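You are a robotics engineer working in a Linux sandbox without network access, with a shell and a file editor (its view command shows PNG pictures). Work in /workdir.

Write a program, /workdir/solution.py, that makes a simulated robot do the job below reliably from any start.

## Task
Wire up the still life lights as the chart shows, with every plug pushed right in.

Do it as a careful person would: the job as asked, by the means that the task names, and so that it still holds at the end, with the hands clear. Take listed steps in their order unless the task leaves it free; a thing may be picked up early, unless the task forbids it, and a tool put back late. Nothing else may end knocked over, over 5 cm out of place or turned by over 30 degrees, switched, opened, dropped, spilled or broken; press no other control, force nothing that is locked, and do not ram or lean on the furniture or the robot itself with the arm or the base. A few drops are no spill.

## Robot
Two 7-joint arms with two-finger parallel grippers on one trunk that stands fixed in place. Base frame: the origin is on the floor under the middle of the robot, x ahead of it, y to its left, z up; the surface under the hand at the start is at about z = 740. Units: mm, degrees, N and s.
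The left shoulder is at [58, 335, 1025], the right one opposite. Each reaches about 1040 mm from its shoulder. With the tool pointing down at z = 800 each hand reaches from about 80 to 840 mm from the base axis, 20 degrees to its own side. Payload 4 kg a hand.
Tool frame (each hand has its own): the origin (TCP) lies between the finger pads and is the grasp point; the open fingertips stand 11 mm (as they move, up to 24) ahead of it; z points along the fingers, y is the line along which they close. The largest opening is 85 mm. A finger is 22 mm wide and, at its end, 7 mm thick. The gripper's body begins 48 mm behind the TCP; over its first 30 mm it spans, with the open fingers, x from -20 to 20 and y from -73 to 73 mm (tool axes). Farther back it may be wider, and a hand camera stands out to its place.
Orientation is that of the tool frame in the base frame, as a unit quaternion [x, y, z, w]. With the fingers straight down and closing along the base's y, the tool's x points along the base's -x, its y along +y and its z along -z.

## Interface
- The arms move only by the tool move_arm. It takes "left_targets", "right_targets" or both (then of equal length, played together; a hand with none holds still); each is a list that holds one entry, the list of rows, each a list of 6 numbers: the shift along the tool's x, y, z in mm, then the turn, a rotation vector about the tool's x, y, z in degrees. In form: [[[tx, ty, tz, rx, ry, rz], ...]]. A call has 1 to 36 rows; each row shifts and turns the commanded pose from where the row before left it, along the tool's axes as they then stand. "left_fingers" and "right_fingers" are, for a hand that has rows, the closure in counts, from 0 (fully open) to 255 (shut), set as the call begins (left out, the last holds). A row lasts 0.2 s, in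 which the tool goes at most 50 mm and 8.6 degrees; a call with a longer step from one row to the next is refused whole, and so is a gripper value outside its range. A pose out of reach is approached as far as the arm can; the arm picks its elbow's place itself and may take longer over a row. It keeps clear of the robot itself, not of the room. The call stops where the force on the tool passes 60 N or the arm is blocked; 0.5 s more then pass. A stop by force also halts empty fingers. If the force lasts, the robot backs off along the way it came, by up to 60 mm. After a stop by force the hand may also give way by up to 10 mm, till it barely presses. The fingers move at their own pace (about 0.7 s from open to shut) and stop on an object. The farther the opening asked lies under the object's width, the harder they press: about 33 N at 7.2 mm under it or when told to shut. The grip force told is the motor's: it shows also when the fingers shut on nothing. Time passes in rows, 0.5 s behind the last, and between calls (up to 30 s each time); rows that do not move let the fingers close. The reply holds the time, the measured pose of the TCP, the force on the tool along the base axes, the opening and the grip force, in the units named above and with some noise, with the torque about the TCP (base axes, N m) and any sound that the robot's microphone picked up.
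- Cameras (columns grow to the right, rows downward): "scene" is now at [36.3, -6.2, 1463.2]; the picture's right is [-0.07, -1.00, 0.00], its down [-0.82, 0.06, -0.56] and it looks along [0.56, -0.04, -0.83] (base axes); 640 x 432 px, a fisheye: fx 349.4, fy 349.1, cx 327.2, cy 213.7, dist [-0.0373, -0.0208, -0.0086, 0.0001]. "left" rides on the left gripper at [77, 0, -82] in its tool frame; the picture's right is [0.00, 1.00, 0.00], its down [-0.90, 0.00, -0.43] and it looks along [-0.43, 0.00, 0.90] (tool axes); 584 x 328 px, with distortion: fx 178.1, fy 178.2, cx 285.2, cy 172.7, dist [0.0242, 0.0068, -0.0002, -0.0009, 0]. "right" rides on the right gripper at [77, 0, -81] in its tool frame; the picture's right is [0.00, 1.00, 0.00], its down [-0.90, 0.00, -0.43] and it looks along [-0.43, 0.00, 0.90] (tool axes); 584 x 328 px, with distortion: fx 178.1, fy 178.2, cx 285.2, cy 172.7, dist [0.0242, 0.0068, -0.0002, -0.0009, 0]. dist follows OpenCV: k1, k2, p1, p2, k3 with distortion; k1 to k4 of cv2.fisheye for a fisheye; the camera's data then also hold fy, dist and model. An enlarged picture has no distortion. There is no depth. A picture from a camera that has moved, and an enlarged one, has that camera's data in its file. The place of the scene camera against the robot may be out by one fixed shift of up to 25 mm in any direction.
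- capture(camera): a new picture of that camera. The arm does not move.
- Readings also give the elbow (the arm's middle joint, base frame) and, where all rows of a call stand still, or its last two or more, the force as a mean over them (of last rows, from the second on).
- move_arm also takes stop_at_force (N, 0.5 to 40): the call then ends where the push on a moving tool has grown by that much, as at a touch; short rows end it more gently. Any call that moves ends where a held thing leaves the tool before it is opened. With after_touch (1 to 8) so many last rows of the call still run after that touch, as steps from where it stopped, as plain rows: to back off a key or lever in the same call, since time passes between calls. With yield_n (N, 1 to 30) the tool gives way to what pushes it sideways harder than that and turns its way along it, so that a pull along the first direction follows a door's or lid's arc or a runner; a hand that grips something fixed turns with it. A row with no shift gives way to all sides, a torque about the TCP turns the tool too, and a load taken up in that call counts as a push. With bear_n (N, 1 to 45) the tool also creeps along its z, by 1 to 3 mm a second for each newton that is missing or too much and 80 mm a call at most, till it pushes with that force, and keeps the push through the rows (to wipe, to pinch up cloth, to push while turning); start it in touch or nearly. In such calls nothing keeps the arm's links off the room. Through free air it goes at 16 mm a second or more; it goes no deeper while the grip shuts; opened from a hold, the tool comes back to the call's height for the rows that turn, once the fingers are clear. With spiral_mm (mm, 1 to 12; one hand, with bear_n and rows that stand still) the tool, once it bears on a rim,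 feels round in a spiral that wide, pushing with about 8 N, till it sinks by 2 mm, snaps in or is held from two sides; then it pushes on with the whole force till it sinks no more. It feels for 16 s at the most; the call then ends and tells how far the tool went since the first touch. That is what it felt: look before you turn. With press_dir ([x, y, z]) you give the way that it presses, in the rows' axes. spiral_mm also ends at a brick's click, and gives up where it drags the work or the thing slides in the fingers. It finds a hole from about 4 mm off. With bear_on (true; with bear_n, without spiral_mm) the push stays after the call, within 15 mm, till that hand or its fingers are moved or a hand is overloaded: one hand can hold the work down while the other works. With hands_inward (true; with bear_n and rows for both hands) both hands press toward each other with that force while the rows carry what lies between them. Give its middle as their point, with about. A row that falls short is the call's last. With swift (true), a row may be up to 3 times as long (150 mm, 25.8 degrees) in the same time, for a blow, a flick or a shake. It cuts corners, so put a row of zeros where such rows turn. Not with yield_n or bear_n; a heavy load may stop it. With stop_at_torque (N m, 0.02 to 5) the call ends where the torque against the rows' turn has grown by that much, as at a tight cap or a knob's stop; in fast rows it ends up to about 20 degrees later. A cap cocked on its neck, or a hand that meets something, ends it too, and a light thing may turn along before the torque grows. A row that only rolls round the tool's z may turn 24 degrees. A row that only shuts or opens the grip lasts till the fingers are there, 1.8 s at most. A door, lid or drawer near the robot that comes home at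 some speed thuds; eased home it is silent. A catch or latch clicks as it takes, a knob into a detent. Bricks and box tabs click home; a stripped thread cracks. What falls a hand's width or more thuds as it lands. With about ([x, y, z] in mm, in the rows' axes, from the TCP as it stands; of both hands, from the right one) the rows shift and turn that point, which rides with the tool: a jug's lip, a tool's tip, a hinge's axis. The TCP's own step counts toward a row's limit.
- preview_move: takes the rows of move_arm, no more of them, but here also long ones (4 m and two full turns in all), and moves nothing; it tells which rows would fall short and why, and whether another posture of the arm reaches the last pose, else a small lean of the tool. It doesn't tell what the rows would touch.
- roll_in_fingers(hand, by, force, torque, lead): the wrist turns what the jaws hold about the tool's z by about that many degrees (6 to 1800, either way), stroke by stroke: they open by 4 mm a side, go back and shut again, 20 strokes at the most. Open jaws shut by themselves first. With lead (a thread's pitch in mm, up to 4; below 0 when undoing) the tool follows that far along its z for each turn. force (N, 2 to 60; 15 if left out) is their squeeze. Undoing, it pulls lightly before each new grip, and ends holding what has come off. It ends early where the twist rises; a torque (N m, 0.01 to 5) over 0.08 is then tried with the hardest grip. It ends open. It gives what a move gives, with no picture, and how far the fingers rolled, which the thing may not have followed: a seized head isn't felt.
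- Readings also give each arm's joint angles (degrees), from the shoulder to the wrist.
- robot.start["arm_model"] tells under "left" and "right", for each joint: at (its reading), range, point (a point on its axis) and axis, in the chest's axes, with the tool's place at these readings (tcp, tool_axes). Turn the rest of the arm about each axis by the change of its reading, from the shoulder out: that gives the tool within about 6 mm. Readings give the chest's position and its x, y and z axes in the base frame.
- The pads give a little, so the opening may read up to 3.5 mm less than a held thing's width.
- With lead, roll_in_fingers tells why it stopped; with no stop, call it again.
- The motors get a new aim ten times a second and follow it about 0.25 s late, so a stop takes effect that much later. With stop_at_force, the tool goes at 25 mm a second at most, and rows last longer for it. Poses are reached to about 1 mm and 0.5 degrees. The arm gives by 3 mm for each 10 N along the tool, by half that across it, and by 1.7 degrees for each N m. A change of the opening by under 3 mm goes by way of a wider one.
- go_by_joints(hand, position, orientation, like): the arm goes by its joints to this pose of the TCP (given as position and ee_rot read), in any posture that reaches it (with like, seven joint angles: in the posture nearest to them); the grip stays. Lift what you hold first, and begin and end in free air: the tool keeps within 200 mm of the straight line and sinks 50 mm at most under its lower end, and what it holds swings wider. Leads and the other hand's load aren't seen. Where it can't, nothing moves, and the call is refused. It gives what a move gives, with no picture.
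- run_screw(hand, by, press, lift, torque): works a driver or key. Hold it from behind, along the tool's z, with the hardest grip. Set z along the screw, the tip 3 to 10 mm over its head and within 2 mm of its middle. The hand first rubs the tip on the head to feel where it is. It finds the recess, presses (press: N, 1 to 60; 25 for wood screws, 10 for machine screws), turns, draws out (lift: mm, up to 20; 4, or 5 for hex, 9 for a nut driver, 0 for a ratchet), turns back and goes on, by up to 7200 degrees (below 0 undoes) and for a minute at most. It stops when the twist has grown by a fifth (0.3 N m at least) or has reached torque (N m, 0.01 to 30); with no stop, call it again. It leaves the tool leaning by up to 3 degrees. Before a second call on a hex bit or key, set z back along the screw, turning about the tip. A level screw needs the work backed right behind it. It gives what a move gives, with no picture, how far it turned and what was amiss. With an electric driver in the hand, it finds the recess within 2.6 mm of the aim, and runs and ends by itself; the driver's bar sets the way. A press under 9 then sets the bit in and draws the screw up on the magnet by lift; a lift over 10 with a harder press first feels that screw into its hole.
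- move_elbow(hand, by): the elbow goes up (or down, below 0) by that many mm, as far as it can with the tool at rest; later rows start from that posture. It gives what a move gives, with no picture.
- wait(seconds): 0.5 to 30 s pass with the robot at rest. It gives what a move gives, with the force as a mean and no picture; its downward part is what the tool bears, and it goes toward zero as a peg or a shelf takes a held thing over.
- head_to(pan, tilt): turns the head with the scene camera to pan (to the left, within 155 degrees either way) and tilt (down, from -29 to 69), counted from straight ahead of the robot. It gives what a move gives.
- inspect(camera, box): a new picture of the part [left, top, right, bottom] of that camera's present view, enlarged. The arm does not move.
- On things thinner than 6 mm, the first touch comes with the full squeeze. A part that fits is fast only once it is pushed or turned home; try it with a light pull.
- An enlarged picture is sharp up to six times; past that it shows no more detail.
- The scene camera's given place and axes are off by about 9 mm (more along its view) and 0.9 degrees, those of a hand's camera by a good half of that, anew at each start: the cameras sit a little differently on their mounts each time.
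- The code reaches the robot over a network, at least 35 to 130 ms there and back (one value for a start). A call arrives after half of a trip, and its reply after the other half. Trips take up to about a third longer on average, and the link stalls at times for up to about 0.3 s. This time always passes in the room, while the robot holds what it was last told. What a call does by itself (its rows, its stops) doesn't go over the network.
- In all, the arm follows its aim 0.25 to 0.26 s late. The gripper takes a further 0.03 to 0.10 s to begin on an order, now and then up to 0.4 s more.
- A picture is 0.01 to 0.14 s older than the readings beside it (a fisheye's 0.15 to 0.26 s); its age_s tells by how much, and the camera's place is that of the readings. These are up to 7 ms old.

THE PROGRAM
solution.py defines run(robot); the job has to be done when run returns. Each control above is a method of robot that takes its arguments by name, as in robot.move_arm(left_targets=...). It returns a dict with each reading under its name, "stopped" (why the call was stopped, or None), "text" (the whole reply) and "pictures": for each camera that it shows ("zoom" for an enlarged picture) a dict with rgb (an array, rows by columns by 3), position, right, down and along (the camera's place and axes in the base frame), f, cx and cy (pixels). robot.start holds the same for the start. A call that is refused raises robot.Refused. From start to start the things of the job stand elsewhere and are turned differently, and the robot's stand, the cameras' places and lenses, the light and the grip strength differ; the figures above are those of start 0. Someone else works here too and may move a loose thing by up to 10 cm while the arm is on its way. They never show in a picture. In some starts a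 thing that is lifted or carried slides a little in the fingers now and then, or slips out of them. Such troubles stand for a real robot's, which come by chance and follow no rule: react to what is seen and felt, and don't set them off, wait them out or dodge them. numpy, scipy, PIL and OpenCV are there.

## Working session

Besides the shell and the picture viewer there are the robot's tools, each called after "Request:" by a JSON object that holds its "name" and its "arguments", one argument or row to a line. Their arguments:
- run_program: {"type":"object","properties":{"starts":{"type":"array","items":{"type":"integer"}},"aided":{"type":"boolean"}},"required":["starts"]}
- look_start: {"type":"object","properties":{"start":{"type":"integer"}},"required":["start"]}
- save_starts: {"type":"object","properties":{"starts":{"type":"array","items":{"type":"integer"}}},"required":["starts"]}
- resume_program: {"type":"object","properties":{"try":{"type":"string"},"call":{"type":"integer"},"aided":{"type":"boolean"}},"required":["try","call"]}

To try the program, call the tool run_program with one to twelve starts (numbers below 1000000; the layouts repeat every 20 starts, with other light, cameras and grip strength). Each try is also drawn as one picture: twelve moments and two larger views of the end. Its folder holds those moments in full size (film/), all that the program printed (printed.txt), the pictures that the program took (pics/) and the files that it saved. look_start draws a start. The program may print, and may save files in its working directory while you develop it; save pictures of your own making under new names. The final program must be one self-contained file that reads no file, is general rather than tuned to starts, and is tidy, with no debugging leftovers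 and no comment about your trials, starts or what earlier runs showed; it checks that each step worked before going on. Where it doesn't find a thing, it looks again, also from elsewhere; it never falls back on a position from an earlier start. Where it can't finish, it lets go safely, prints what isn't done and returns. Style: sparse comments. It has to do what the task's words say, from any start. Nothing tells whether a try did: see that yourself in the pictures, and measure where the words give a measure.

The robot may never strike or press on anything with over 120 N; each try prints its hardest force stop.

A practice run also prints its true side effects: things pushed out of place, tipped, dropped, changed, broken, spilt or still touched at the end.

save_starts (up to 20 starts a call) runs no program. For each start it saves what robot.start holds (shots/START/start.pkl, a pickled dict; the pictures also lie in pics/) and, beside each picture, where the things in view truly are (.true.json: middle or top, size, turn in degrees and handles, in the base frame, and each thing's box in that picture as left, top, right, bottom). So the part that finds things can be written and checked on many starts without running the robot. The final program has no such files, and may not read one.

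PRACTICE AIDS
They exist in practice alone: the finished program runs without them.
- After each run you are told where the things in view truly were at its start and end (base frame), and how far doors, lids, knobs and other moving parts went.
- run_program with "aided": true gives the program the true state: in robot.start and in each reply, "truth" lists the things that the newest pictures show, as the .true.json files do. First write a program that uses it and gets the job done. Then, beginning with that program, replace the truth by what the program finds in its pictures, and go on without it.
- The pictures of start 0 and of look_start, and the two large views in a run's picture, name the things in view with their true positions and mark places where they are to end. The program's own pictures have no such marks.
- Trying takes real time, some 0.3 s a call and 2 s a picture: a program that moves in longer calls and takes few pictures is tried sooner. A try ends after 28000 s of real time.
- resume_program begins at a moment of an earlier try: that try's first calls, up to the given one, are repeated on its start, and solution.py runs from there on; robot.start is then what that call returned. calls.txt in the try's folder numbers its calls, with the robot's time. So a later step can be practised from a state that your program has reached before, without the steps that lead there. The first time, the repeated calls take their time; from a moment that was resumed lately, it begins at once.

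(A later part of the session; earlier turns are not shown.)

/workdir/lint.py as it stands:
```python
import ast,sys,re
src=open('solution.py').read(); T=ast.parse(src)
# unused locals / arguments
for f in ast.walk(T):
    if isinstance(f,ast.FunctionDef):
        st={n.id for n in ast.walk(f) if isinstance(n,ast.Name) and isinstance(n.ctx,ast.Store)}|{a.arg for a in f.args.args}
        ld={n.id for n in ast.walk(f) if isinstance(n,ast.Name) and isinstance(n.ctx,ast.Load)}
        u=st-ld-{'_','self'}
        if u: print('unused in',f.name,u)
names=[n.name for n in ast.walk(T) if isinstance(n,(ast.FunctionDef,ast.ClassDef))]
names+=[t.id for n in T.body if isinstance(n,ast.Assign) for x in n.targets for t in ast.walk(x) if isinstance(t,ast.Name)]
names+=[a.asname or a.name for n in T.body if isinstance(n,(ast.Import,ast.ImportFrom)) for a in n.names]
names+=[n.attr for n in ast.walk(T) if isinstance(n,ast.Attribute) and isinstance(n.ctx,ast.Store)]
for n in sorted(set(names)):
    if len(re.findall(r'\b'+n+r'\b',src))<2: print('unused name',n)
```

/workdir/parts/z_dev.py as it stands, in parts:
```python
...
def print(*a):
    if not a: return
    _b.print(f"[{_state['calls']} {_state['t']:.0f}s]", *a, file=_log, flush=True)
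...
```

View /workdir/tmp/a.png

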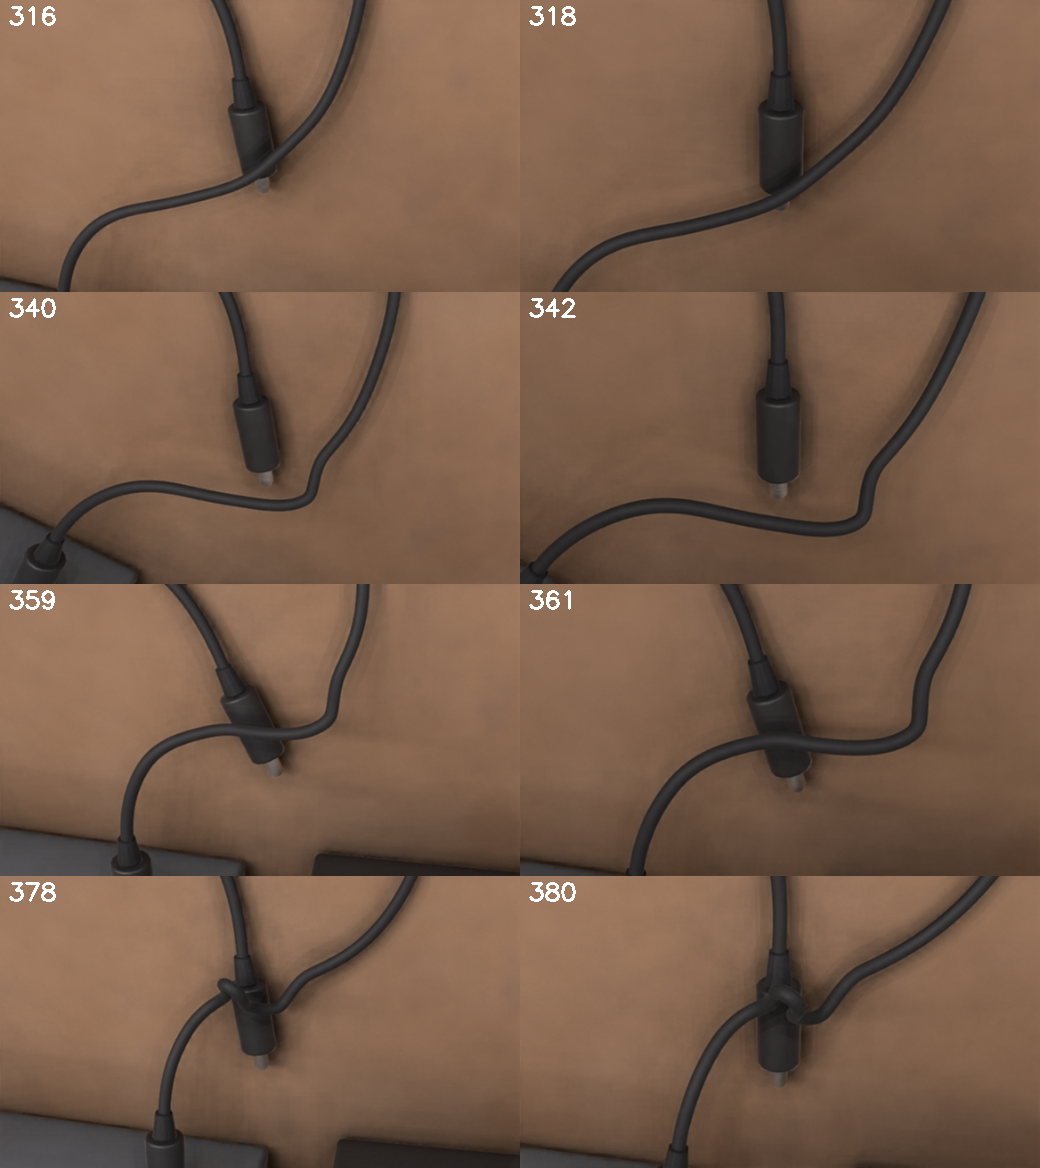

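```bash
cd /workdir && python - <<'EOF'
import cv2,numpy as np,glob,os
names=sorted(os.path.basename(p) for p in glob.glob('runs/041_start272/pics/*_zoom.png'))
ns=[int(n[:3]) for n in names]
print([n for n in ns if n>380])
mid=[n for n in ns if 396<n<445 and n-1 not in ns and n+1 not in ns][:4]
pick=mid+ns[-8:]
ims=[]
for n in pick:
    im=cv2.resize(cv2.imread(f'runs/041_start272/pics/{n}_zoom.png'),(390,219))
    cv2.putText(im,str(n),(8,24),0,0.7,(255,255,255),2); ims.append(im)
while len(ims)%3: ims.append(np.zeros_like(ims[0]))
cv2.imwrite('tmp/a.png',np.vstack([np.hstack(ims[i:i+3]) for i in range(0,len(ims),3)]))
EOF
python lint.py; grep -n "#" solution.py | cut -c1-130
```

```text
[394, 395, 396, 402, 423, 424, 425, 430, 433, 442, 445, 457, 458, 459, 464, 466, 475, 479, 494, 495, 496, 501, 503, 517, 520, 531, 532, 533, 538, 540, 549, 553, 564, 565, 566, 568, 570, 572, 574, 576, 579, 580, 581, 583, 585, 588]
77:# ---------------------------------------------------------------- pictures
169:            if colour == "black":  # fills the highlight along a plug
301:    if colour == "black" and abs(slant) > 0.08:  # the near flank merges with its shadow
370:# ---------------------------------------------------------------- the chart
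372:# where each socket is drawn, as a share of the way from the red lamp's box to the blue one's
414:# ---------------------------------------------------------------- arms
423:SWING_ROWS = 7  # one swing of a hanging lead
502:        self.lens = {**picture, "position": (picture["position"] - self.point) @ self.axes,  # in the tool frame
685:        tilt = min(tilt, np.interp(self.hand.distance(centre), (730, 880), (55, 70)))  # keeps the wrist bent
695:# ---------------------------------------------------------------- the table
697:APRON, HALF_TABLE = 270, 675  # the free table in front of the row of devices, and to either side of its middle
698:LANE = 130  # how far in front of the row the leads are carried
894:# ---------------------------------------------------------------- the job
896:FLUSH_FORCE = 13  # a plug snaps in a little before its body meets the face
909:    # -------- measuring
1016:    # -------- handling
1058:        tops = [hold.hanging(start, HANG_Z + extra) for extra in (130, 70, 0)]  # high, so a hooked lead slides off
1203:    # -------- deciding
```

View /workdir/tmp/a.png

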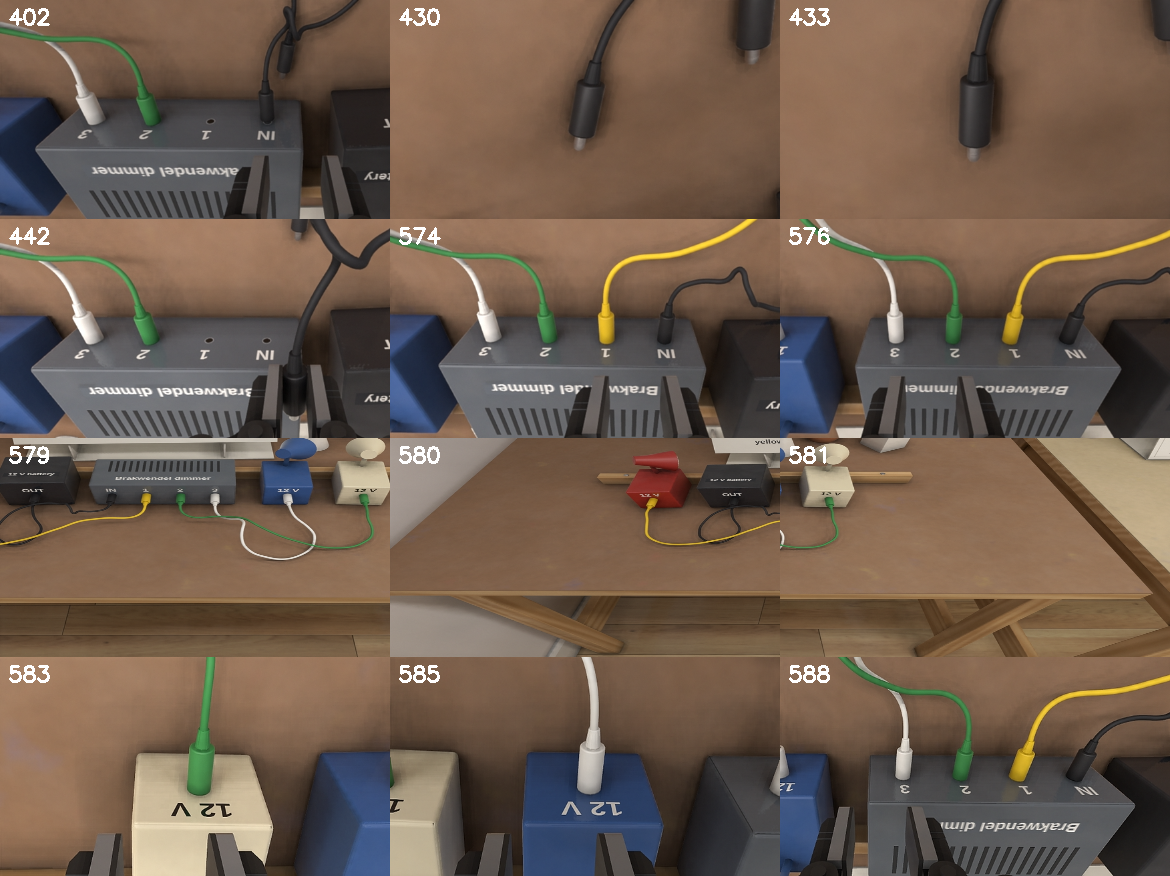

